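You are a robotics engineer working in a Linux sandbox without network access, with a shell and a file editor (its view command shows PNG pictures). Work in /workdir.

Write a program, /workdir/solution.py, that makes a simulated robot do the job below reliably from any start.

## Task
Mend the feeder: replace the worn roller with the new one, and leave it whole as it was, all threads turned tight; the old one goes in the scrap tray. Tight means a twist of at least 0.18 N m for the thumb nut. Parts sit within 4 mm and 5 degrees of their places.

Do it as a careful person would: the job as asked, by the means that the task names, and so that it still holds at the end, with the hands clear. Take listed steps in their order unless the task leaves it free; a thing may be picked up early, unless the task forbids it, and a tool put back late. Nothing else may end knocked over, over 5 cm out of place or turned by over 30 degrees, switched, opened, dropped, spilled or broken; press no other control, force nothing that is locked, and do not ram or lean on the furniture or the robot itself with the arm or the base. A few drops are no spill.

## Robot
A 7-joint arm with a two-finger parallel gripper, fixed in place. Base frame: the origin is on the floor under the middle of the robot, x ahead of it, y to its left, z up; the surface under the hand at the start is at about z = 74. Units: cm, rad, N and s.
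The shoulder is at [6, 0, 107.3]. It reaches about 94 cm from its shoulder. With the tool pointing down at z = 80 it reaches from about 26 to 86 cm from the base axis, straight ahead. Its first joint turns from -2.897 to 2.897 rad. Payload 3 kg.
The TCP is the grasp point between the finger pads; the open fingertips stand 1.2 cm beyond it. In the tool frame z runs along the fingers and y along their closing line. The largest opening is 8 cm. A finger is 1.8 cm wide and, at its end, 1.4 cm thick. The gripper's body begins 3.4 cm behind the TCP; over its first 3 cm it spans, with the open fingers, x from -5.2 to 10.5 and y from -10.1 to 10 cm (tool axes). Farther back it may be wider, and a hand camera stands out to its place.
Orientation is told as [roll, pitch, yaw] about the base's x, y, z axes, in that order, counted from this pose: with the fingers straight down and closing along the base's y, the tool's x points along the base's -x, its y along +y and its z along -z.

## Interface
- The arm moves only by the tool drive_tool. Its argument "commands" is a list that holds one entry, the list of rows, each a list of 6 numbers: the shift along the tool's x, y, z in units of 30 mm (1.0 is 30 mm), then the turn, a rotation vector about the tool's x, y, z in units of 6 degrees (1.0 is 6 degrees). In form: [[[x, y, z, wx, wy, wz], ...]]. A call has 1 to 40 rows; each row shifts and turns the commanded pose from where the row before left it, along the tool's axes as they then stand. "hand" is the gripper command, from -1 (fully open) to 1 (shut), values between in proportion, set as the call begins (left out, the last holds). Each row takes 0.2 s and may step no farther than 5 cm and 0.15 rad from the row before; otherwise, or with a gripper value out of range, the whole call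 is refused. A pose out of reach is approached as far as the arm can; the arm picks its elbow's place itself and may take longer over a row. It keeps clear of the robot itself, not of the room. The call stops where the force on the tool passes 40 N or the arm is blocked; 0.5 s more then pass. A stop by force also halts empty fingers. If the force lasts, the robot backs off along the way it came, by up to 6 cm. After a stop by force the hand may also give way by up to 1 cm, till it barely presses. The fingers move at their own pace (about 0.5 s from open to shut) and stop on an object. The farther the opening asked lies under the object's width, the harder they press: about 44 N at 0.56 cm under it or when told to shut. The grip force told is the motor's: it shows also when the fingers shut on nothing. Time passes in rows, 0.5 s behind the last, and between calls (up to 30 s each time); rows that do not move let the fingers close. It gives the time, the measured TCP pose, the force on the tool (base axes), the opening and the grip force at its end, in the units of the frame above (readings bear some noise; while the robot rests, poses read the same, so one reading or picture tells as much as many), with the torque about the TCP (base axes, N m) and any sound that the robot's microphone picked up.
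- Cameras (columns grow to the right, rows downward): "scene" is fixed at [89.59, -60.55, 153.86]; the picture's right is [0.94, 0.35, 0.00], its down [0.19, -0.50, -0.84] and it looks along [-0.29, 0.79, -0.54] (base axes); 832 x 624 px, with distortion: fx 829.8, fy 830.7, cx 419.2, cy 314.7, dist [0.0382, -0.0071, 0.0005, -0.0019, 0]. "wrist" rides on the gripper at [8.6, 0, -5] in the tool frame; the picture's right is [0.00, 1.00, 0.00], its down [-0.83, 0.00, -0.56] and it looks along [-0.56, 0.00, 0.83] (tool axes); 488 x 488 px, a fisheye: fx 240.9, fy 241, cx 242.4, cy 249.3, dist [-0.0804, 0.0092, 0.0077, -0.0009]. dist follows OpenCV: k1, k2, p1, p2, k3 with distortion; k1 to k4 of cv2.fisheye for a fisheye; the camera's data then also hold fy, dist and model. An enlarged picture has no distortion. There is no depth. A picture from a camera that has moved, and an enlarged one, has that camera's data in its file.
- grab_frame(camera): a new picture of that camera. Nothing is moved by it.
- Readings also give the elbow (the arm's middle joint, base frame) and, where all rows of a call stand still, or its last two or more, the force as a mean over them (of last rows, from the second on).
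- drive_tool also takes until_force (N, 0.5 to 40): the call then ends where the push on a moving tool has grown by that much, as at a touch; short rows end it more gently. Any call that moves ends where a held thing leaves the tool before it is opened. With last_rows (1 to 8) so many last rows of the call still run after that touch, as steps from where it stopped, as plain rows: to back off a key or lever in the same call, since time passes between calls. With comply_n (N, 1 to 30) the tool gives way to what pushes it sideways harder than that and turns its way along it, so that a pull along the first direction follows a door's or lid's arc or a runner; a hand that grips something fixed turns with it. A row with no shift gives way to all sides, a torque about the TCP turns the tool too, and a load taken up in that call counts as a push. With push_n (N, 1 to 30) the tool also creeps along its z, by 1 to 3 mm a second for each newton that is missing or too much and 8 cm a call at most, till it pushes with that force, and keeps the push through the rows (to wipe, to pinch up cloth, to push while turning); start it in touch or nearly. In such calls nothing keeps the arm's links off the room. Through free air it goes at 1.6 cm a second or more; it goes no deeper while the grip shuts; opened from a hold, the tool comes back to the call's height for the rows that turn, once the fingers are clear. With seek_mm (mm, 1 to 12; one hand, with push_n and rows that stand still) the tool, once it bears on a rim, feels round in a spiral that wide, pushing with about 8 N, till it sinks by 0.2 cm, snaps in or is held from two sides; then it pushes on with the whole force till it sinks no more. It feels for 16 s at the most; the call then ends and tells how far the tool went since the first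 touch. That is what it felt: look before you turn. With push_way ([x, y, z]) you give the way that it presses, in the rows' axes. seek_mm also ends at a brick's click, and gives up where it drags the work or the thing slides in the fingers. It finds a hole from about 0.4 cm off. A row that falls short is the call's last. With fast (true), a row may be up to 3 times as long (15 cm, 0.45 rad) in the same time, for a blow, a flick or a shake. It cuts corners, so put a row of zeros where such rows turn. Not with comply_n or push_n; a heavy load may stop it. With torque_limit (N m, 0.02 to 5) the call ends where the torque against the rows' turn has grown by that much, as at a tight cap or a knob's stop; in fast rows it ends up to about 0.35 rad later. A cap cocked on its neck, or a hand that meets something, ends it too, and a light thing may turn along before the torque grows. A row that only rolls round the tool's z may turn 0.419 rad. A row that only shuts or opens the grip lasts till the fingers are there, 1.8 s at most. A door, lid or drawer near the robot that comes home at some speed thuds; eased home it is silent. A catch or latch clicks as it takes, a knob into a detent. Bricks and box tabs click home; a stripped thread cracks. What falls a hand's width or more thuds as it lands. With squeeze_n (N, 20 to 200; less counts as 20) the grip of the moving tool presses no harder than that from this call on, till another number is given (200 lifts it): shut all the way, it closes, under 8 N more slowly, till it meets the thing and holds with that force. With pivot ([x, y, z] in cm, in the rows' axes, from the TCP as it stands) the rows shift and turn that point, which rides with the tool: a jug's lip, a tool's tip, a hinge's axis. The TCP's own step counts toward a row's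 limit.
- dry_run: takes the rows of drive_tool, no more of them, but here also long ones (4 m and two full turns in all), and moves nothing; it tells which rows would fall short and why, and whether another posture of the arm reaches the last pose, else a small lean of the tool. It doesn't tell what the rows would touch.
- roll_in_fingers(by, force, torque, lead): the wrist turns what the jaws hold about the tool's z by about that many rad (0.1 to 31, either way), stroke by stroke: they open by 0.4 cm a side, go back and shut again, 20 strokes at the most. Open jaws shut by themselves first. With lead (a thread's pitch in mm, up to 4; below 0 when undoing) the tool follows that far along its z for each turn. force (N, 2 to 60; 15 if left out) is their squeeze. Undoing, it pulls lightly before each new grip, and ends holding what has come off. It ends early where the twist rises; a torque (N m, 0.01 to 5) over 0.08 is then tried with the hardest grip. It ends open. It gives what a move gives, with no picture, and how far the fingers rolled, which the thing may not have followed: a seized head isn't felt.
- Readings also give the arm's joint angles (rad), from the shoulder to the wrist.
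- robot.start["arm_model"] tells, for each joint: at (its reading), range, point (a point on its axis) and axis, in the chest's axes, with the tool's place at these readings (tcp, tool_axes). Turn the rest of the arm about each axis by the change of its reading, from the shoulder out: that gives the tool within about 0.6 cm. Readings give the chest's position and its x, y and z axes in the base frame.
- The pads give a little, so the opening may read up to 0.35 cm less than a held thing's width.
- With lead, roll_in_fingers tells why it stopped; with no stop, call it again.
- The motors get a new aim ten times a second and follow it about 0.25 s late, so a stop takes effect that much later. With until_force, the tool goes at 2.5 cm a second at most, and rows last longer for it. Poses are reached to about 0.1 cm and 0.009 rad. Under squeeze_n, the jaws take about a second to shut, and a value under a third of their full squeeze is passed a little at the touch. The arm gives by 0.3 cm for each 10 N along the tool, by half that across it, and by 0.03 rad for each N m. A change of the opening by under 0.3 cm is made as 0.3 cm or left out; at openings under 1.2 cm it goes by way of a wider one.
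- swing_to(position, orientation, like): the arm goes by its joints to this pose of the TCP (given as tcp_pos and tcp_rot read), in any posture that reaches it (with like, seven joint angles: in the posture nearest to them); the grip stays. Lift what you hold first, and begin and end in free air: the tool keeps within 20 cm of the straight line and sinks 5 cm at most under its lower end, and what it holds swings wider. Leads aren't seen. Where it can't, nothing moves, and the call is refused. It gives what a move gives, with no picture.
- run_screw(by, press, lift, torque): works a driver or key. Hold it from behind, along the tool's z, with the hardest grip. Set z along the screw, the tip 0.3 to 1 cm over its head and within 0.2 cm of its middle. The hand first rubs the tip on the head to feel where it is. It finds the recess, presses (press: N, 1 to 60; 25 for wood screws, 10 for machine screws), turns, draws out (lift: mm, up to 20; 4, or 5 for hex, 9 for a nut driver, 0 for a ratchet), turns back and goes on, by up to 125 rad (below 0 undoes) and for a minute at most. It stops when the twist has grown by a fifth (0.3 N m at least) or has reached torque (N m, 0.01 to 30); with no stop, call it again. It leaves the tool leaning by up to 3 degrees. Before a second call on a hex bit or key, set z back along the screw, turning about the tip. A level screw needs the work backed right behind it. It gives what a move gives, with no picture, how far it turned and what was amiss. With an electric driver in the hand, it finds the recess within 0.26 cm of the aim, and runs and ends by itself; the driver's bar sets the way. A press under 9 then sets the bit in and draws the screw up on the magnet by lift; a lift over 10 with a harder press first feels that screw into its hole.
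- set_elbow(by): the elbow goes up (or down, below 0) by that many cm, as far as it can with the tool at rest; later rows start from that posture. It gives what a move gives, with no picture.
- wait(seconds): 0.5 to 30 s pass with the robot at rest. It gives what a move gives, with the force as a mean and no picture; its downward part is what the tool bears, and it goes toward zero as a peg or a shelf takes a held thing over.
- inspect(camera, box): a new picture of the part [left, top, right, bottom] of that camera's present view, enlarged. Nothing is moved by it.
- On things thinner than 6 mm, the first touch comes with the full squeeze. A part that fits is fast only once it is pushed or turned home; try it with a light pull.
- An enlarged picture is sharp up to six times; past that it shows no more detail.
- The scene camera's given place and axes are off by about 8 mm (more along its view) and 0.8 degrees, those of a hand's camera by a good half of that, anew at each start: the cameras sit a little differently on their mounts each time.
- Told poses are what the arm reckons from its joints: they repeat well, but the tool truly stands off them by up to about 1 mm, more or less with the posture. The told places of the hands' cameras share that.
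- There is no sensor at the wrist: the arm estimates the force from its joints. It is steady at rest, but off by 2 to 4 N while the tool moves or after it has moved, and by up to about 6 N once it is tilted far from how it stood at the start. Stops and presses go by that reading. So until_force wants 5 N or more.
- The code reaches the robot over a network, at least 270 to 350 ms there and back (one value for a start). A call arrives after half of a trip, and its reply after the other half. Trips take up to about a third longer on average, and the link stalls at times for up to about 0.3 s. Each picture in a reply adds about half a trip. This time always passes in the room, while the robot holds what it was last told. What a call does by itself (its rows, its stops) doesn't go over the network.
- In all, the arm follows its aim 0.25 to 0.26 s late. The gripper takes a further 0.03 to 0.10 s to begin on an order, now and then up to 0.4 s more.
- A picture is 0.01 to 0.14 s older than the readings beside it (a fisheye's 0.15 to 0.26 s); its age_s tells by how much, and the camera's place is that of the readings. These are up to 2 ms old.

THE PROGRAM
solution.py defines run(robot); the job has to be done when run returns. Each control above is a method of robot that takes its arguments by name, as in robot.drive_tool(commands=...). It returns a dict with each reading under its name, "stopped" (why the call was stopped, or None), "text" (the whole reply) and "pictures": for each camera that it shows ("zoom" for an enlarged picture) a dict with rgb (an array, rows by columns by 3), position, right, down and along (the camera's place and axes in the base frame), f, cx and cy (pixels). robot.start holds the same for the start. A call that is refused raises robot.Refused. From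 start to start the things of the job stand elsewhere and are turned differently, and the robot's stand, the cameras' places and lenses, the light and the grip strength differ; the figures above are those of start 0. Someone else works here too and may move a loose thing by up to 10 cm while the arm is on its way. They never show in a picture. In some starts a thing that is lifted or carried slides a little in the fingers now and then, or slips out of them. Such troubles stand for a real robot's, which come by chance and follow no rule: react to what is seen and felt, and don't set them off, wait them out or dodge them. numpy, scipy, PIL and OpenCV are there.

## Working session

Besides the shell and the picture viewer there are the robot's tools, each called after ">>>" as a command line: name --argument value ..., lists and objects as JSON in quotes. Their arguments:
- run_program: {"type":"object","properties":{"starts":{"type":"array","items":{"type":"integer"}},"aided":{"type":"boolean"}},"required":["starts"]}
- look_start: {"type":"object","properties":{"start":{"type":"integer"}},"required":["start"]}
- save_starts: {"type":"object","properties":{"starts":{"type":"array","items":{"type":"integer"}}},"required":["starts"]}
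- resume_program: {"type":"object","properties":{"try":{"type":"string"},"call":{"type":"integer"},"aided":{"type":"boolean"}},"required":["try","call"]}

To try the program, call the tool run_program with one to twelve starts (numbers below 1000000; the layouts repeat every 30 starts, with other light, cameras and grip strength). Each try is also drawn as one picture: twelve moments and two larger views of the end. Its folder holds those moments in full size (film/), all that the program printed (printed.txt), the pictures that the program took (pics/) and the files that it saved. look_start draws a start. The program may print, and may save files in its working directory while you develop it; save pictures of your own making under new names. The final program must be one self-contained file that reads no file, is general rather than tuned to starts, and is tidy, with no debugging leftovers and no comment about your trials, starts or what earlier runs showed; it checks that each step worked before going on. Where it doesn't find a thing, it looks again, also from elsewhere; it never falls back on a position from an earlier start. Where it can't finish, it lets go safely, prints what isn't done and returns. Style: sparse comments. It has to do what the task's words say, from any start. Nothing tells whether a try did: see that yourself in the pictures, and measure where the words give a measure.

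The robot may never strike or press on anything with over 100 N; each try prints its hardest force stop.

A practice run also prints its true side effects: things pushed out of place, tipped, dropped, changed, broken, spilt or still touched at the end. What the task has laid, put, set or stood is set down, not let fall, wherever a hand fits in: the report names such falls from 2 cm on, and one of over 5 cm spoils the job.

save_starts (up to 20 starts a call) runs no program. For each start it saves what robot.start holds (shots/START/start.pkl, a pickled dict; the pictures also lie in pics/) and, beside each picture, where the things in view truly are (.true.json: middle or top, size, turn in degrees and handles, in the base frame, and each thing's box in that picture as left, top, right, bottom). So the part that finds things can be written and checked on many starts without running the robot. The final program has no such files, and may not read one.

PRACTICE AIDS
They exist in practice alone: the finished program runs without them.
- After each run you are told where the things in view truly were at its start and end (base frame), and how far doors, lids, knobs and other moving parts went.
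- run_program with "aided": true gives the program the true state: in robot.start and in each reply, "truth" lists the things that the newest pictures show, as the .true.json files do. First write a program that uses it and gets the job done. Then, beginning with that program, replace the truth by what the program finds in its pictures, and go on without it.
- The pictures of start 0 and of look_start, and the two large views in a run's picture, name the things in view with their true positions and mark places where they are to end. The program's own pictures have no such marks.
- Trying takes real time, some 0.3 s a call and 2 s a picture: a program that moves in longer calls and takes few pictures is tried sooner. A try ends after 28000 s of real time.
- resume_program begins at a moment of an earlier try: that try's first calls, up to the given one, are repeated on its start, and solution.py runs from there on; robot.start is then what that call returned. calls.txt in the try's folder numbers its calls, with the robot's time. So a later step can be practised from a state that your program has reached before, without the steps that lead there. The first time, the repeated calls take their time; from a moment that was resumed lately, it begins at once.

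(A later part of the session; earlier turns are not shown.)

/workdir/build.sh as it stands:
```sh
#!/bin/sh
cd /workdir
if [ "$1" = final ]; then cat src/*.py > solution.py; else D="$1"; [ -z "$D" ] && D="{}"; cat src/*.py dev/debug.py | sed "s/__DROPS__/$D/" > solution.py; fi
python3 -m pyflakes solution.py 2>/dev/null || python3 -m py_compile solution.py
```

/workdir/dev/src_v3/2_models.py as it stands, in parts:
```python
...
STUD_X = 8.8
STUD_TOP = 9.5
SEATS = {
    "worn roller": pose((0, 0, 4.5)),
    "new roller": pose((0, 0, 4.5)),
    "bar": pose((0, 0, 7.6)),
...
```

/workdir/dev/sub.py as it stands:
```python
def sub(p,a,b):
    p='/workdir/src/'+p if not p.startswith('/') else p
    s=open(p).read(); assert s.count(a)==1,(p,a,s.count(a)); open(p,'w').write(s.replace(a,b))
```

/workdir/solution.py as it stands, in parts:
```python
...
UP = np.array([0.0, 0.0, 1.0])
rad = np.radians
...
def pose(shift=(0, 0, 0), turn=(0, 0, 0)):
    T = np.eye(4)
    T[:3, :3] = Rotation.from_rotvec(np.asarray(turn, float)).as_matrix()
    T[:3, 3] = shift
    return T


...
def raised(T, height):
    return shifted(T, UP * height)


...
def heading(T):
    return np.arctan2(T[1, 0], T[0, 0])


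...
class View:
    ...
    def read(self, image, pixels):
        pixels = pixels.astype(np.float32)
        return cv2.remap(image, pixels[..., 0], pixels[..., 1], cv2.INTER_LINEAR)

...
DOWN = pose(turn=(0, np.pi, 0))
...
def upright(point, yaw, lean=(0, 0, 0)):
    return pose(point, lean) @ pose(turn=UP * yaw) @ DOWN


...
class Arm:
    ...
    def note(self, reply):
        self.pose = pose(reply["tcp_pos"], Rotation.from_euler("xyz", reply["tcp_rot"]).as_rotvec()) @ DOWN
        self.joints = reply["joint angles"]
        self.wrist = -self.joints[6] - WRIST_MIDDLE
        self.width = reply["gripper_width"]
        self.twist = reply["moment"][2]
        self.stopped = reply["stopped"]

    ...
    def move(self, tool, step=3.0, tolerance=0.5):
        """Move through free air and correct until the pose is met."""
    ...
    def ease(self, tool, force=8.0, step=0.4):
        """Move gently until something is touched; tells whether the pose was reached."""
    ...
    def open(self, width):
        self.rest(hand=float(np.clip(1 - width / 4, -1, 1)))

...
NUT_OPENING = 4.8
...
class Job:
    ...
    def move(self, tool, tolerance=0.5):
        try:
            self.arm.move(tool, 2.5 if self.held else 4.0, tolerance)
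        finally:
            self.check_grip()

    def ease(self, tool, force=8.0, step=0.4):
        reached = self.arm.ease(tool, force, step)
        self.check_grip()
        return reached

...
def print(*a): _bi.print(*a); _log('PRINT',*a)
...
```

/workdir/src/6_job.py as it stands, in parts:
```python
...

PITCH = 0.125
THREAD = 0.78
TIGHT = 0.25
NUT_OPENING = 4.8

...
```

View /workdir/runs/036_start173/film.png

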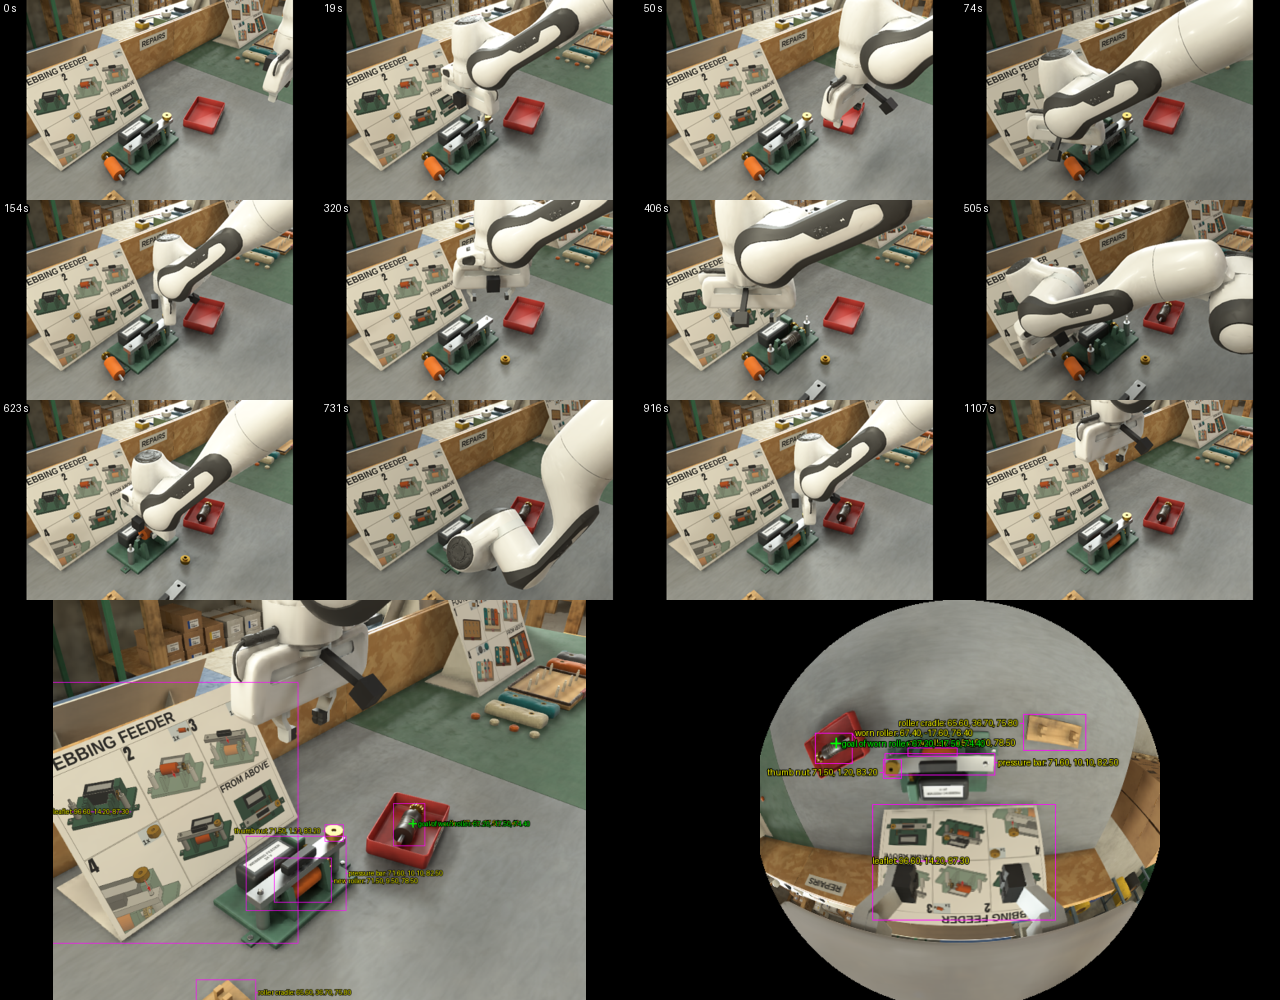

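```bash
cd /workdir && cp -r src dev/src_v4 && for s in 153 166 178 171; do tail -1 runs/036_start$s/calls.txt; done; ./build.sh final; cat >> solution.py <<'E'


def run(robot):
    robot.start.setdefault("chest position",[0,0,107.3]); robot.start.setdefault("arm_model",{"point":[[6,0,0]]})
    class R:
        start=dict(robot.drive_tool(commands=[[[0.0]*6]]),**{"chest position":[0,0,107.3],"arm_model":{"point":[[6,0,0]]}})
        def __getattr__(s,n): return getattr(robot,n)
    a=Arm(R())
    def nut():
        t=[t for t in robot.grab_frame(camera='wrist')['truth'] if t['name']=='thumb nut' and 'centre' in t]
        return t[0]
    n=nut(); print('end',n['yaw'],n['centre'])
    T=upright(np.array(n['centre'])+UP*0.5, heading(a.pose@DOWN)+rad(50))
    a.open(NUT_OPENING); a.move(raised(T,6),3,0.1); a.ease(T)
    for tq in (0.18,0.2,0.3,0.45):
        r=robot.roll_in_fingers(by=1.0,lead=1.25,force=40,torque=tq); a.note(r); a.aim=a.pose
        print(tq,r['stopped'],[l for l in r['text'].splitlines() if 'rolled' in l],nut()['yaw'])
        a.open(NUT_OPENING); a.move(T,3,0.1)
    a.move(raised(T,6))
E
```

```text
361 1023.6 s drive_tool
254 801.4 s drive_tool
278 877.0 s drive_tool
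274 866.1 s drive_tool
```

>>> resume_program --try "036_start166" --call 254 --aided true

```text
start 166: the program ran to its end; ended at 877 s after 27 calls; force stops 0; side effects: none; picture: runs/037_start166/film.png
truly, at the start (base frame, cm): new roller middle [81.8, 29.5, 76.0], turned -107.0 degrees; pressure bar middle [71.5, 0.0, 82.5], turned -90.0 degrees; thumb nut middle [71.5, -8.8, 83.2], turned -90.0 degrees; worn roller middle [71.5, -0.5, 78.5], turned -90.0 degrees; scrap tray top [65.5, -24.0, 74.4], turned -88.0 degrees; scrap tray middle [65.5, -24.0, 75.7], turned -88.0 degrees
truly, at the end (base frame, cm): new roller middle [71.4, -0.5, 78.5], turned -90.0 degrees; pressure bar middle [71.5, 0.0, 82.5], turned -90.0 degrees; thumb nut middle [71.5, -8.8, 83.2], turned -118.0 degrees; worn roller middle [65.7, -24.0, 76.4], turned -88.0 degrees; scrap tray top [65.5, -24.0, 74.4], turned -88.0 degrees; scrap tray middle [65.5, -24.0, 75.7], turned -88.0 degrees; leaflet middle [94.9, -9.8, 87.3], turned -98.0 degrees; roller cradle middle [60.8, 23.3, 75.8], turned -85.0 degrees
end -111.0 [71.5, -8.8, 83.2]
0.18 the twist at the wrist rose to the torque asked for ['fingers rolled: 0.017'] -116.0
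0.2 the twist at the wrist rose to the torque asked for ['fingers rolled: 0.0'] -117.0
0.3 the twist at the wrist rose to the torque asked for ['fingers rolled: 0.017'] -117.0
0.45 the twist at the wrist rose to the torque asked for ['fingers rolled: 0.017'] -118.0
```

>>> resume_program --try "036_start178" --call 278 --aided true

```text
start 178: the program ran to its end; ended at 954 s after 25 calls; force stops 0; side effects: none; picture: runs/038_start178/film.png
truly, at the start (base frame, cm): new roller middle [88.3, 29.5, 76.0], turned -57.0 degrees; pressure bar middle [76.5, 0.0, 82.5], turned -90.0 degrees; thumb nut middle [76.5, -8.8, 83.2], turned -90.0 degrees; worn roller middle [76.5, -0.5, 78.5], turned -90.0 degrees; scrap tray top [71.1, -25.0, 74.4], turned -119.0 degrees
truly, at the end (base frame, cm): new roller middle [76.5, -0.4, 78.5], turned -90.0 degrees; pressure bar middle [76.6, 0.0, 82.5], turned -90.0 degrees; thumb nut middle [76.5, -8.8, 83.2], turned -122.0 degrees; worn roller middle [71.1, -25.2, 76.4], turned -119.0 degrees; scrap tray top [71.2, -25.0, 74.4], turned -119.0 degrees; scrap tray middle [71.2, -25.0, 75.7], turned -119.0 degrees; leaflet middle [99.1, -2.3, 87.3], turned -90.0 degrees; roller cradle middle [73.8, 22.9, 75.8], turned -126.0 degrees
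end -114.0 [76.5, -8.8, 83.2]
0.18 the twist at the wrist rose to the torque asked for ['fingers rolled: 0.017'] -118.0
0.2 the twist at the wrist rose to the torque asked for ['fingers rolled: 0.017'] -119.0
0.3 the twist at the wrist rose to the torque asked for ['fingers rolled: 0.017'] -120.0
0.45 the twist at the wrist rose to the torque asked for ['fingers rolled: 0.017'] -122.0
```

>>> resume_program --try "036_start153" --call 361 --aided true

```text
start 153: the program ran to its end; ended at 1100 s after 24 calls; force stops 0; side effects: none; picture: runs/039_start153/film.png
truly, at the start (base frame, cm): new roller middle [76.4, 4.0, 76.0], turned 178.0 degrees; pressure bar middle [71.5, -10.0, 82.5], turned -90.0 degrees; thumb nut middle [71.5, -18.8, 83.2], turned -90.0 degrees; worn roller middle [71.5, -10.5, 78.5], turned -90.0 degrees; scrap tray top [74.0, -40.6, 74.4], turned -59.0 degrees
truly, at the end (base frame, cm): new roller middle [71.6, -10.5, 78.5], turned -90.0 degrees; pressure bar middle [71.6, -10.0, 82.5], turned -90.0 degrees; thumb nut middle [71.5, -18.8, 83.2], turned -143.0 degrees; worn roller middle [74.0, -41.0, 76.4], turned -59.0 degrees; scrap tray top [74.0, -40.6, 74.4], turned -59.0 degrees; scrap tray middle [74.0, -40.6, 75.7], turned -59.0 degrees; leaflet middle [97.9, -9.4, 87.3], turned -90.0 degrees; roller cradle middle [74.5, 18.6, 75.8], turned -110.0 degrees
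end -142.0 [71.5, -18.8, 83.2]
0.18 the twist at the wrist rose to the torque asked for ['fingers rolled: 0.0'] -142.0
0.2 the twist at the wrist rose to the torque asked for ['fingers rolled: 0.017'] -142.0
0.3 None ['fingers rolled: 0.995'] -142.0
0.45 None ['fingers rolled: 0.995'] -143.0
```

>>> resume_program --try "036_start171" --call 274 --aided true

```text
start 171: the program ran to its end; ended at 940 s after 24 calls; force stops 0; side effects: none; picture: runs/040_start171/film.png
truly, at the start (base frame, cm): new roller middle [56.2, 60.2, 76.0], turned 49.0 degrees; pressure bar middle [61.2, 47.0, 82.5], turned -45.0 degrees; thumb nut middle [67.4, 40.8, 83.2], turned -45.0 degrees; worn roller middle [61.5, 46.7, 78.5], turned -45.0 degrees; scrap tray top [79.5, 29.6, 74.4], turned -45.0 degrees
truly, at the end (base frame, cm): new roller middle [61.6, 46.6, 78.5], turned -45.0 degrees; pressure bar middle [61.1, 47.0, 82.5], turned -45.0 degrees; thumb nut middle [67.4, 40.8, 83.2], turned 77.0 degrees; worn roller middle [79.8, 29.8, 76.4], turned -45.0 degrees; scrap tray top [79.5, 29.6, 74.4], turned -45.0 degrees; leaflet middle [83.3, 54.7, 87.3], turned -48.0 degrees; scrap tray middle [79.5, 29.6, 75.7], turned -45.0 degrees; roller cradle middle [44.1, 66.4, 75.8], turned -54.0 degrees
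end 79.0 [67.4, 40.8, 83.2]
0.18 the twist at the wrist rose to the torque asked for ['fingers rolled: 0.0'] 78.0
0.2 the twist at the wrist rose to the torque asked for ['fingers rolled: 0.017'] 78.0
0.3 the twist at the wrist rose to the torque asked for ['fingers rolled: 0.017'] 77.0
0.45 the twist at the wrist rose to the torque asked for ['fingers rolled: 0.017'] 77.0
```

```bash
cd /workdir && sed -i 's/for tq in (0.18,0.2,0.3,0.45):/for tq in (0.35,0.35,0.6,0.6,0.8,0.8):/; s/if .rolled. in l\],nut/if "rolled" in l or "sound" in l or "crack" in l],nut/' solution.py && tail -7 solution.py
```

```text
    T=upright(np.array(n['centre'])+UP*0.5, heading(a.pose@DOWN)+rad(50))
    a.open(NUT_OPENING); a.move(raised(T,6),3,0.1); a.ease(T)
    for tq in (0.35,0.35,0.6,0.6,0.8,0.8):
        r=robot.roll_in_fingers(by=1.0,lead=1.25,force=40,torque=tq); a.note(r); a.aim=a.pose
        print(tq,r['stopped'],[l for l in r['text'].splitlines() if "rolled" in l or "sound" in l or "crack" in l],nut()['yaw'])
        a.open(NUT_OPENING); a.move(T,3,0.1)
    a.move(raised(T,6))
```

>>> resume_program --try "036_start166" --call 254 --aided true

```text
start 166: the program ran to its end; ended at 914 s after 37 calls; force stops 0; side effects: none; picture: runs/041_start166/film.png
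truly, at the start (base frame, cm): new roller middle [81.8, 29.5, 76.0], turned -107.0 degrees; pressure bar middle [71.5, 0.0, 82.5], turned -90.0 degrees; thumb nut middle [71.5, -8.8, 83.2], turned -90.0 degrees; worn roller middle [71.5, -0.5, 78.5], turned -90.0 degrees; scrap tray top [65.5, -24.0, 74.4], turned -88.0 degrees; scrap tray middle [65.5, -24.0, 75.7], turned -88.0 degrees
truly, at the end (base frame, cm): new roller middle [71.4, -0.5, 78.5], turned -90.0 degrees; pressure bar middle [71.5, 0.0, 82.5], turned -90.0 degrees; thumb nut middle [71.5, -8.8, 83.2], turned -120.0 degrees; worn roller middle [65.7, -24.0, 76.4], turned -88.0 degrees; scrap tray top [65.5, -24.0, 74.4], turned -88.0 degrees; scrap tray middle [65.5, -24.0, 75.7], turned -88.0 degrees; leaflet middle [94.9, -9.8, 87.3], turned -98.0 degrees; roller cradle middle [60.8, 23.3, 75.8], turned -85.0 degrees
end -111.0 [71.5, -8.8, 83.2]
0.35 the twist at the wrist rose to the torque asked for ['fingers rolled: 0.524'] -118.0
0.35 the twist at the wrist rose to the torque asked for ['fingers rolled: 0.017'] -118.0
0.6 None ['fingers rolled: 0.995'] -119.0
0.6 None ['fingers rolled: 0.995'] -120.0
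0.8 None ['fingers rolled: 0.995'] -120.0
0.8 None ['fingers rolled: 0.995'] -120.0
```

```bash
cd /workdir && python3 - <<'E'
exec(open('dev/sub.py').read())
sub('6_job.py','''PITCH = 0.125
THREAD = 0.78
TIGHT = 0.25
''','''TIGHT = 0.3  # N m; well over the 0.18 asked for, since the arm only estimates the twist
''')
sub('2_models.py','''STUD_TOP = 9.5
''','''STUD_TOP = 9.5
PITCH = 0.125
THREAD = 0.78
''')
E
./build.sh final; rm -rf dev/src_v5; cp -r src dev/src_v5; cp solution.py dev/final_v5.py; grep -n "#" solution.py; grep -n "open(\|import \|print(" solution.py | grep -v "arm.open\|def open"; awk 'length>120' solution.py | wc -l; python3 -c "import solution; print('ok')"
```

```text
20:# ---------------------------------------------------------------- geometry
185:# ---------------------------------------------------------------- the things, each in its own frame
268:# What blocks the hand and the sight.
287:# The telling colour, the radius of its patch, its weight against the outline, and the least evidence for a sighting.
299:# For things that stay upright: the height of that patch and the yaws to tell apart.
312:# ---------------------------------------------------------------- vision
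749:# ---------------------------------------------------------------- the arm
905:# ---------------------------------------------------------------- grasps
944:# How a part may be left on the bench, by its tilt in degrees; the cost is what it takes to right it afterwards.
1030:# ---------------------------------------------------------------- the job
1032:TIGHT = 0.3  # N m; well over the 0.18 asked for, since the arm only estimates the twist
1035:# Where the hand looks from, in the feeder's frame: x, y, height and yaw in degrees.
1041:# For each seat: how far the part sinks once it is lined up, and the shifts and turns to try if it lands on an edge.
1063:    # ---- what is known
1091:    # ---- seeing
1232:    # ---- moving
1294:    # ---- holding
1440:    # ---- the nut
1496:    # ---- the steps
2:from collections import namedtuple
3:from contextlib import suppress
4:from functools import lru_cache
5:from itertools import product
7:import cv2
8:import numpy as np
9:from scipy import ndimage
10:from scipy.spatial import ConvexHull
11:from scipy.spatial.transform import Rotation
1597:            print(f"Trying to {text}: {trouble}.")
1602:        print(f"Withdrawing: {trouble}.")
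1603:    print("Not done: " + "; ".join(text for text, _ in steps) + "." if steps else "The feeder is mended.")
0
ok
```

>>> run_program --starts '[181,182,204,206,207,209,190,196,205,208,183,194]'

```text
start 181: the program ran to its end; ended at 1006 s after 346 calls; force stops 0; side effects: none; picture: runs/042_start181/film.png
truly, at the start (base frame, cm): new roller middle [46.0, 39.7, 76.0], turned -25.0 degrees; pressure bar middle [57.6, 57.6, 82.5], turned -45.0 degrees; thumb nut middle [63.9, 51.4, 83.2], turned -45.0 degrees; worn roller middle [58.0, 57.3, 78.5], turned -45.0 degrees; scrap tray top [73.9, 36.6, 74.4], turned -77.0 degrees; roller cradle middle [38.9, 65.8, 75.8], turned -28.0 degrees
truly, at the end (base frame, cm): new roller middle [58.0, 57.2, 78.5], turned -45.0 degrees; pressure bar middle [57.7, 57.7, 82.5], turned -45.0 degrees; thumb nut middle [63.9, 51.4, 83.2], turned -74.0 degrees; worn roller middle [73.8, 36.5, 76.4], turned -77.0 degrees; scrap tray top [73.9, 36.6, 74.4], turned -77.0 degrees; roller cradle middle [38.9, 65.8, 75.8], turned -28.0 degrees; leaflet middle [77.4, 73.8, 87.3], turned -42.0 degrees
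Trying to screw the thumb nut on tight: the nut slipped out of the fingers.
Trying to screw the thumb nut on tight: the nut slipped out of the fingers.
The feeder is mended.

start 182: the program ran to its end; ended at 1038 s after 354 calls; force stops 0; side effects: none; picture: runs/042_start182/film.png
truly, at the start (base frame, cm): new roller middle [38.4, 47.4, 76.0], turned -26.0 degrees; pressure bar middle [57.6, 50.6, 82.5], turned -45.0 degrees; thumb nut middle [63.9, 44.3, 83.2], turned -45.0 degrees; worn roller middle [58.0, 50.2, 78.5], turned -45.0 degrees; scrap tray top [75.5, 38.1, 74.4], turned -29.0 degrees
truly, at the end (base frame, cm): new roller middle [58.0, 50.2, 78.5], turned -45.0 degrees; pressure bar middle [57.6, 50.6, 82.5], turned -45.0 degrees; thumb nut middle [63.9, 44.3, 83.2], turned -99.0 degrees; worn roller middle [75.6, 38.0, 76.4], turned -29.0 degrees; scrap tray top [75.5, 38.1, 74.4], turned -29.0 degrees; roller cradle middle [43.9, 70.4, 75.8], turned -54.0 degrees; leaflet middle [82.5, 60.3, 87.3], turned -43.0 degrees
Trying to fit the new roller: the new roller slipped out of the fingers.
Trying to screw the thumb nut on tight: the nut slipped out of the fingers.
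The feeder is mended.

start 204: the program ran to its end; ended at 832 s after 263 calls; force stops 0; side effects: none; picture: runs/042_start204/film.png
truly, at the start (base frame, cm): new roller middle [55.1, 29.8, 76.0], turned -151.0 degrees; pressure bar middle [76.5, 20.0, 82.5], turned -90.0 degrees; thumb nut middle [76.5, 11.2, 83.2], turned -90.0 degrees; worn roller middle [76.5, 19.5, 78.5], turned -90.0 degrees; scrap tray top [79.9, -2.0, 74.4], turned -83.0 degrees
truly, at the end (base frame, cm): new roller middle [76.5, 19.5, 78.5], turned -90.0 degrees; pressure bar middle [76.5, 20.1, 82.5], turned -90.0 degrees; thumb nut middle [76.5, 11.2, 83.2], turned -95.0 degrees; worn roller middle [80.0, -1.9, 76.4], turned -83.0 degrees; scrap tray top [79.9, -2.0, 74.4], turned -83.0 degrees; roller cradle middle [75.6, 44.8, 75.8], turned -89.0 degrees; leaflet middle [102.1, 16.1, 87.3], turned -89.0 degrees
The feeder is mended.

start 206: the program ran to its end; ended at 883 s after 289 calls; force stops 0; side effects: none; picture: runs/042_start206/film.png
truly, at the start (base frame, cm): new roller middle [9.3, 61.0, 76.0], turned 178.0 degrees; pressure bar middle [5.0, 71.5, 82.5], turned 0.0 degrees; thumb nut middle [13.8, 71.5, 83.2], turned 0.0 degrees; worn roller middle [5.5, 71.5, 78.5], turned 0.0 degrees; scrap tray top [30.6, 63.9, 74.4], turned -2.0 degrees; roller cradle middle [-21.7, 65.6, 75.8], turned 3.0 degrees
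truly, at the end (base frame, cm): new roller middle [5.4, 71.5, 78.5], turned 0.0 degrees; pressure bar middle [5.0, 71.5, 82.5], turned 0.0 degrees; thumb nut middle [13.8, 71.5, 83.2], turned -53.0 degrees; worn roller middle [30.7, 64.2, 76.4], turned -2.0 degrees; scrap tray top [30.6, 64.0, 74.4], turned -2.0 degrees; leaflet middle [1.1, 94.8, 87.3], turned 2.0 degrees; roller cradle middle [-21.7, 65.6, 75.8], turned 3.0 degrees
The feeder is mended.

start 207: the program ran to its end; ended at 885 s after 291 calls; force stops 0; side effects: none; picture: runs/042_start207/film.png
truly, at the start (base frame, cm): new roller middle [35.8, 56.7, 76.0], turned -178.0 degrees; pressure bar middle [50.6, 57.6, 82.5], turned -45.0 degrees; thumb nut middle [56.8, 51.4, 83.2], turned -45.0 degrees; worn roller middle [50.9, 57.3, 78.5], turned -45.0 degrees; scrap tray top [68.5, 43.0, 74.4], turned -36.0 degrees
truly, at the end (base frame, cm): new roller middle [50.9, 57.3, 78.5], turned -45.0 degrees; pressure bar middle [50.5, 57.7, 82.5], turned -45.0 degrees; thumb nut middle [56.8, 51.4, 83.2], turned -72.0 degrees; worn roller middle [68.5, 43.0, 76.4], turned -36.0 degrees; scrap tray top [68.6, 43.0, 74.4], turned -36.0 degrees; leaflet middle [68.1, 74.3, 87.3], turned -45.0 degrees; roller cradle middle [30.7, 75.6, 75.8], turned -47.0 degrees
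Trying to fit the new roller: the new roller slipped out of the fingers.
The feeder is mended.

start 209: the program ran to its end; ended at 863 s after 258 calls; force stops 0; side effects: none; picture: runs/042_start209/film.png
truly, at the start (base frame, cm): new roller middle [34.6, 67.6, 76.0], turned 96.0 degrees; pressure bar middle [57.6, 57.6, 82.5], turned -45.0 degrees; thumb nut middle [63.9, 51.4, 83.2], turned -45.0 degrees; worn roller middle [58.0, 57.3, 78.5], turned -45.0 degrees; scrap tray top [68.8, 37.5, 74.4], turned -60.0 degrees
truly, at the end (base frame, cm): new roller middle [57.9, 57.3, 78.5], turned -45.0 degrees; pressure bar middle [57.6, 57.7, 82.5], turned -45.0 degrees; thumb nut middle [63.9, 51.4, 83.2], turned -69.0 degrees; worn roller middle [68.9, 37.4, 76.4], turned -61.0 degrees; scrap tray top [68.9, 37.6, 74.4], turned -60.0 degrees; leaflet middle [68.0, 78.9, 87.3], turned -48.0 degrees; roller cradle middle [44.4, 79.1, 75.8], turned -52.0 degrees; scrap tray middle [68.9, 37.6, 75.7], turned -60.0 degrees
The feeder is mended.

start 190: the program ran to its end; ended at 877 s after 284 calls; force stops 0; side effects: none; picture: runs/042_start190/film.png
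truly, at the start (base frame, cm): new roller middle [88.0, 24.8, 76.0], turned -85.0 degrees; pressure bar middle [71.5, -5.0, 82.5], turned -90.0 degrees; thumb nut middle [71.5, -13.8, 83.2], turned -90.0 degrees; worn roller middle [71.5, -5.5, 78.5], turned -90.0 degrees; scrap tray top [76.0, -31.7, 74.4], turned -78.0 degrees; roller cradle middle [62.9, 11.4, 75.8], turned -100.0 degrees
truly, at the end (base frame, cm): new roller middle [71.5, -5.5, 78.5], turned -90.0 degrees; pressure bar middle [71.5, -5.0, 82.5], turned -90.0 degrees; thumb nut middle [71.5, -13.8, 83.2], turned -134.0 degrees; worn roller middle [76.1, -31.7, 76.4], turned -78.0 degrees; scrap tray top [76.0, -31.8, 74.4], turned -78.0 degrees; roller cradle middle [62.9, 11.4, 75.8], turned -100.0 degrees; leaflet middle [97.3, -5.8, 87.3], turned -88.0 degrees
The feeder is mended.

start 196: the program ran to its end; ended at 941 s after 312 calls; force stops 0; side effects: none; picture: runs/042_start196/film.png
truly, at the start (base frame, cm): new roller middle [81.8, 29.5, 76.0], turned -107.0 degrees; pressure bar middle [71.5, 0.0, 82.5], turned -90.0 degrees; thumb nut middle [71.5, -8.8, 83.2], turned -90.0 degrees; worn roller middle [71.5, -0.5, 78.5], turned -90.0 degrees; scrap tray top [65.5, -24.0, 74.4], turned -88.0 degrees
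truly, at the end (base frame, cm): new roller middle [71.6, -0.6, 78.5], turned -90.0 degrees; pressure bar middle [71.5, 0.1, 82.5], turned -90.0 degrees; thumb nut middle [71.5, -8.8, 83.2], turned -120.0 degrees; worn roller middle [65.8, -24.0, 76.4], turned -88.0 degrees; scrap tray top [65.5, -24.0, 74.4], turned -88.0 degrees; roller cradle middle [60.8, 23.2, 75.8], turned -85.0 degrees; leaflet middle [94.9, -9.8, 87.3], turned -98.0 degrees
Trying to take the pressure bar off: the bar slipped out of the fingers.
The feeder is mended.

start 205: the program ran to its end; ended at 924 s after 326 calls; force stops 0; side effects: none; picture: runs/042_start205/film.png
truly, at the start (base frame, cm): new roller middle [64.7, 31.8, 76.5], turned 18.0 degrees; pressure bar middle [71.5, 10.0, 82.5], turned -90.0 degrees; thumb nut middle [71.5, 1.2, 83.2], turned -90.0 degrees; worn roller middle [71.5, 9.5, 78.5], turned -90.0 degrees; scrap tray top [64.2, -10.2, 74.4], turned -117.0 degrees; scrap tray middle [64.2, -10.2, 75.7], turned -117.0 degrees
truly, at the end (base frame, cm): new roller middle [71.5, 9.5, 78.5], turned -90.0 degrees; pressure bar middle [71.5, 10.1, 82.5], turned -90.0 degrees; thumb nut middle [71.5, 1.2, 83.2], turned -134.0 degrees; worn roller middle [64.6, -10.4, 76.4], turned -117.0 degrees; scrap tray top [64.2, -10.3, 74.4], turned -117.0 degrees; roller cradle middle [69.6, 31.2, 75.8], turned -96.0 degrees; leaflet middle [93.9, 2.1, 87.3], turned -98.0 degrees; scrap tray middle [64.2, -10.3, 75.7], turned -117.0 degrees
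The feeder is mended.

start 208: the program ran to its end; ended at 920 s after 308 calls; force stops 0; side effects: none; picture: runs/042_start208/film.png
truly, at the start (base frame, cm): new roller middle [88.3, 29.5, 76.0], turned -57.0 degrees; pressure bar middle [76.5, 0.0, 82.5], turned -90.0 degrees; thumb nut middle [76.5, -8.8, 83.2], turned -90.0 degrees; worn roller middle [76.5, -0.5, 78.5], turned -90.0 degrees; scrap tray top [71.1, -25.0, 74.4], turned -119.0 degrees
truly, at the end (base frame, cm): new roller middle [76.6, -0.6, 78.5], turned -90.0 degrees; pressure bar middle [76.6, 0.0, 82.5], turned -90.0 degrees; thumb nut middle [76.5, -8.8, 83.2], turned -126.0 degrees; worn roller middle [71.2, -25.2, 76.4], turned -119.0 degrees; scrap tray top [71.1, -25.0, 74.4], turned -119.0 degrees; leaflet middle [99.1, -2.3, 87.3], turned -90.0 degrees; roller cradle middle [73.8, 22.9, 75.8], turned -126.0 degrees
The feeder is mended.

start 183: the program ran to its end; ended at 858 s after 278 calls; force stops 0; side effects: none; picture: runs/042_start183/film.png
truly, at the start (base frame, cm): new roller middle [76.4, 4.0, 76.0], turned 178.0 degrees; pressure bar middle [71.5, -10.0, 82.5], turned -90.0 degrees; thumb nut middle [71.5, -18.8, 83.2], turned -90.0 degrees; worn roller middle [71.5, -10.5, 78.5], turned -90.0 degrees; scrap tray top [74.0, -40.7, 74.4], turned -59.0 degrees
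truly, at the end (base frame, cm): new roller middle [71.5, -10.6, 78.5], turned -90.0 degrees; pressure bar middle [71.5, -10.0, 82.5], turned -90.0 degrees; thumb nut middle [71.5, -18.8, 83.2], turned -127.0 degrees; worn roller middle [74.0, -40.7, 76.4], turned -58.0 degrees; scrap tray top [74.0, -40.7, 74.4], turned -59.0 degrees; leaflet middle [97.9, -9.5, 87.3], turned -90.0 degrees; roller cradle middle [74.6, 18.5, 75.8], turned -110.0 degrees
The feeder is mended.

start 194: the program ran to its end; ended at 992 s after 326 calls; force stops 0; side effects: none; picture: runs/042_start194/film.png
truly, at the start (base frame, cm): new roller middle [80.3, 8.9, 76.0], turned 27.0 degrees; pressure bar middle [71.5, -5.0, 82.5], turned -90.0 degrees; thumb nut middle [71.5, -13.8, 83.2], turned -90.0 degrees; worn roller middle [71.5, -5.5, 78.5], turned -90.0 degrees; scrap tray top [60.9, -24.2, 74.4], turned -61.0 degrees; scrap tray middle [60.9, -24.2, 75.7], turned -61.0 degrees
truly, at the end (base frame, cm): new roller middle [71.5, -5.5, 78.5], turned -90.0 degrees; pressure bar middle [71.6, -5.0, 82.5], turned -90.0 degrees; thumb nut middle [71.5, -13.8, 83.2], turned -116.0 degrees; worn roller middle [61.1, -24.1, 76.4], turned 119.0 degrees; scrap tray top [61.0, -24.3, 74.4], turned -61.0 degrees; leaflet middle [98.1, -2.3, 87.3], turned -91.0 degrees; roller cradle middle [69.2, 20.4, 75.8], turned -106.0 degrees; scrap tray middle [61.0, -24.3, 75.7], turned -61.0 degrees
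Trying to take the thumb nut off: the nut slipped out of the fingers.
Trying to fit the new roller: the new roller slipped out of the fingers.
The feeder is mended.
```

View /workdir/runs/042_start204/film.png

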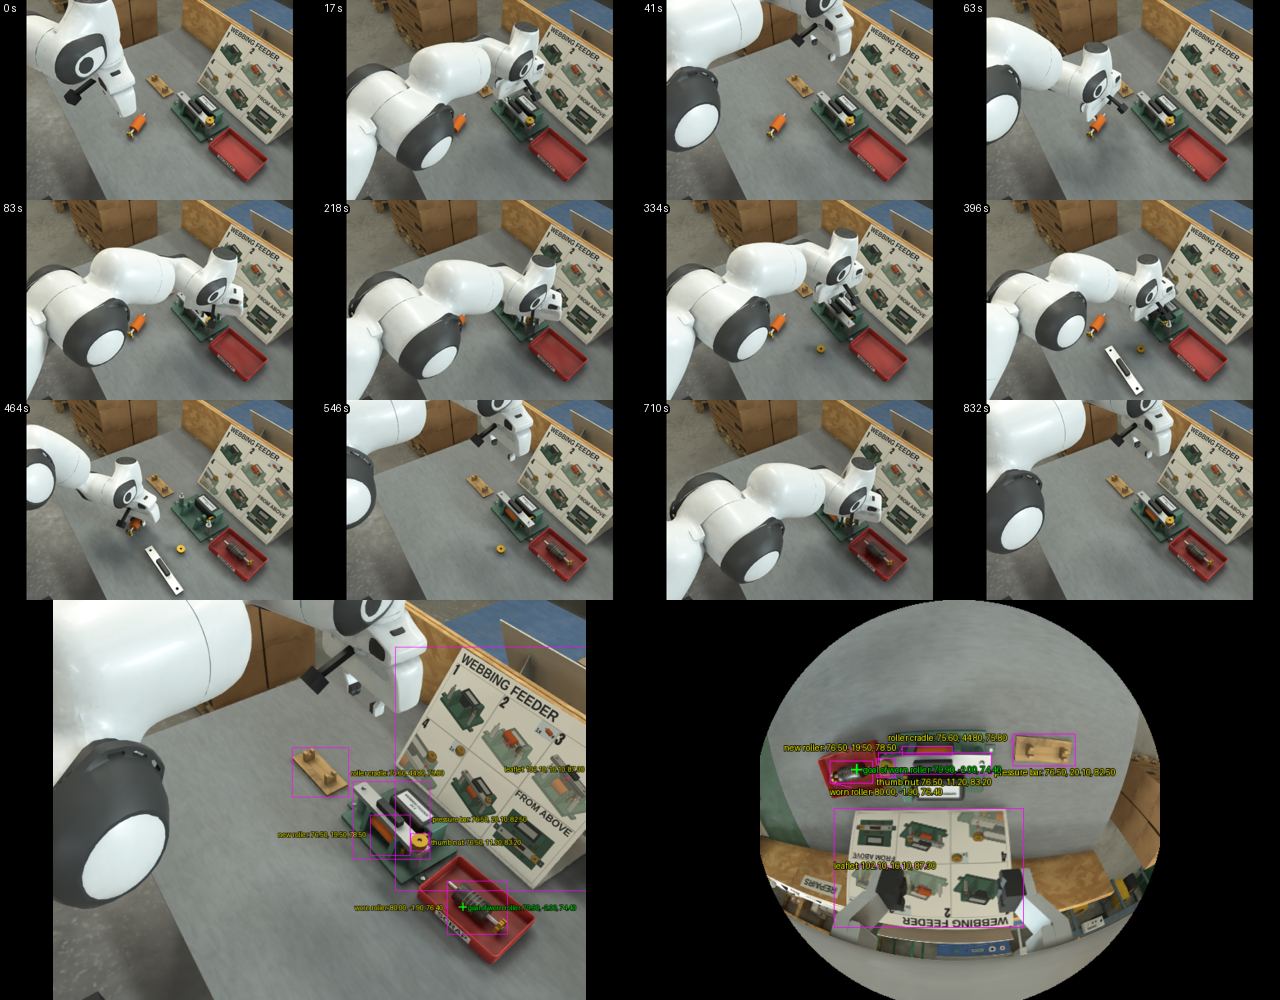

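```bash
cd /workdir && cp runs/040_start171/solution.py dev/tight_test.py && cp dev/tight_test.py solution.py && tail -8 solution.py; tail -1 runs/042_start204/calls.txt
```

```text
    n=nut(); print('end',n['yaw'],n['centre'])
    T=upright(np.array(n['centre'])+UP*0.5, heading(a.pose@DOWN)+rad(50))
    a.open(NUT_OPENING); a.move(raised(T,6),3,0.1); a.ease(T)
    for tq in (0.18,0.2,0.3,0.45):
        r=robot.roll_in_fingers(by=1.0,lead=1.25,force=40,torque=tq); a.note(r); a.aim=a.pose
        print(tq,r['stopped'],[l for l in r['text'].splitlines() if 'rolled' in l],nut()['yaw'])
        a.open(NUT_OPENING); a.move(T,3,0.1)
    a.move(raised(T,6))
263 831.8 s drive_tool
```

>>> resume_program --try "042_start204" --call 263 --aided true

```text
start 204: the program ran to its end; ended at 907 s after 24 calls; force stops 0; side effects: none; picture: runs/043_start204/film.png
truly, at the start (base frame, cm): new roller middle [55.1, 29.8, 76.0], turned -151.0 degrees; pressure bar middle [76.5, 20.0, 82.5], turned -90.0 degrees; thumb nut middle [76.5, 11.2, 83.2], turned -90.0 degrees; worn roller middle [76.5, 19.5, 78.5], turned -90.0 degrees; scrap tray top [79.9, -2.0, 74.4], turned -83.0 degrees
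truly, at the end (base frame, cm): new roller middle [76.5, 19.5, 78.5], turned -90.0 degrees; pressure bar middle [76.5, 20.1, 82.5], turned -90.0 degrees; thumb nut middle [76.5, 11.2, 83.2], turned -97.0 degrees; worn roller middle [80.0, -1.9, 76.4], turned -83.0 degrees; scrap tray top [79.9, -2.0, 74.4], turned -83.0 degrees; scrap tray middle [79.9, -2.0, 75.7], turned -83.0 degrees; leaflet middle [102.1, 16.1, 87.3], turned -89.0 degrees; roller cradle middle [75.6, 44.8, 75.8], turned -89.0 degrees
end -95.0 [76.5, 11.2, 83.2]
0.18 the twist at the wrist rose to the torque asked for ['fingers rolled: 0.035'] -92.0
0.2 the twist at the wrist rose to the torque asked for ['fingers rolled: 0.017'] -94.0
0.3 the twist at the wrist rose to the torque asked for ['fingers rolled: 0.017'] -96.0
0.45 the twist at the wrist rose to the torque asked for ['fingers rolled: 0.017'] -97.0
```

```bash
cd /workdir && cp dev/final_v5.py solution.py && cmp solution.py runs/042_start204/solution.py && echo same
```

```text
same
```

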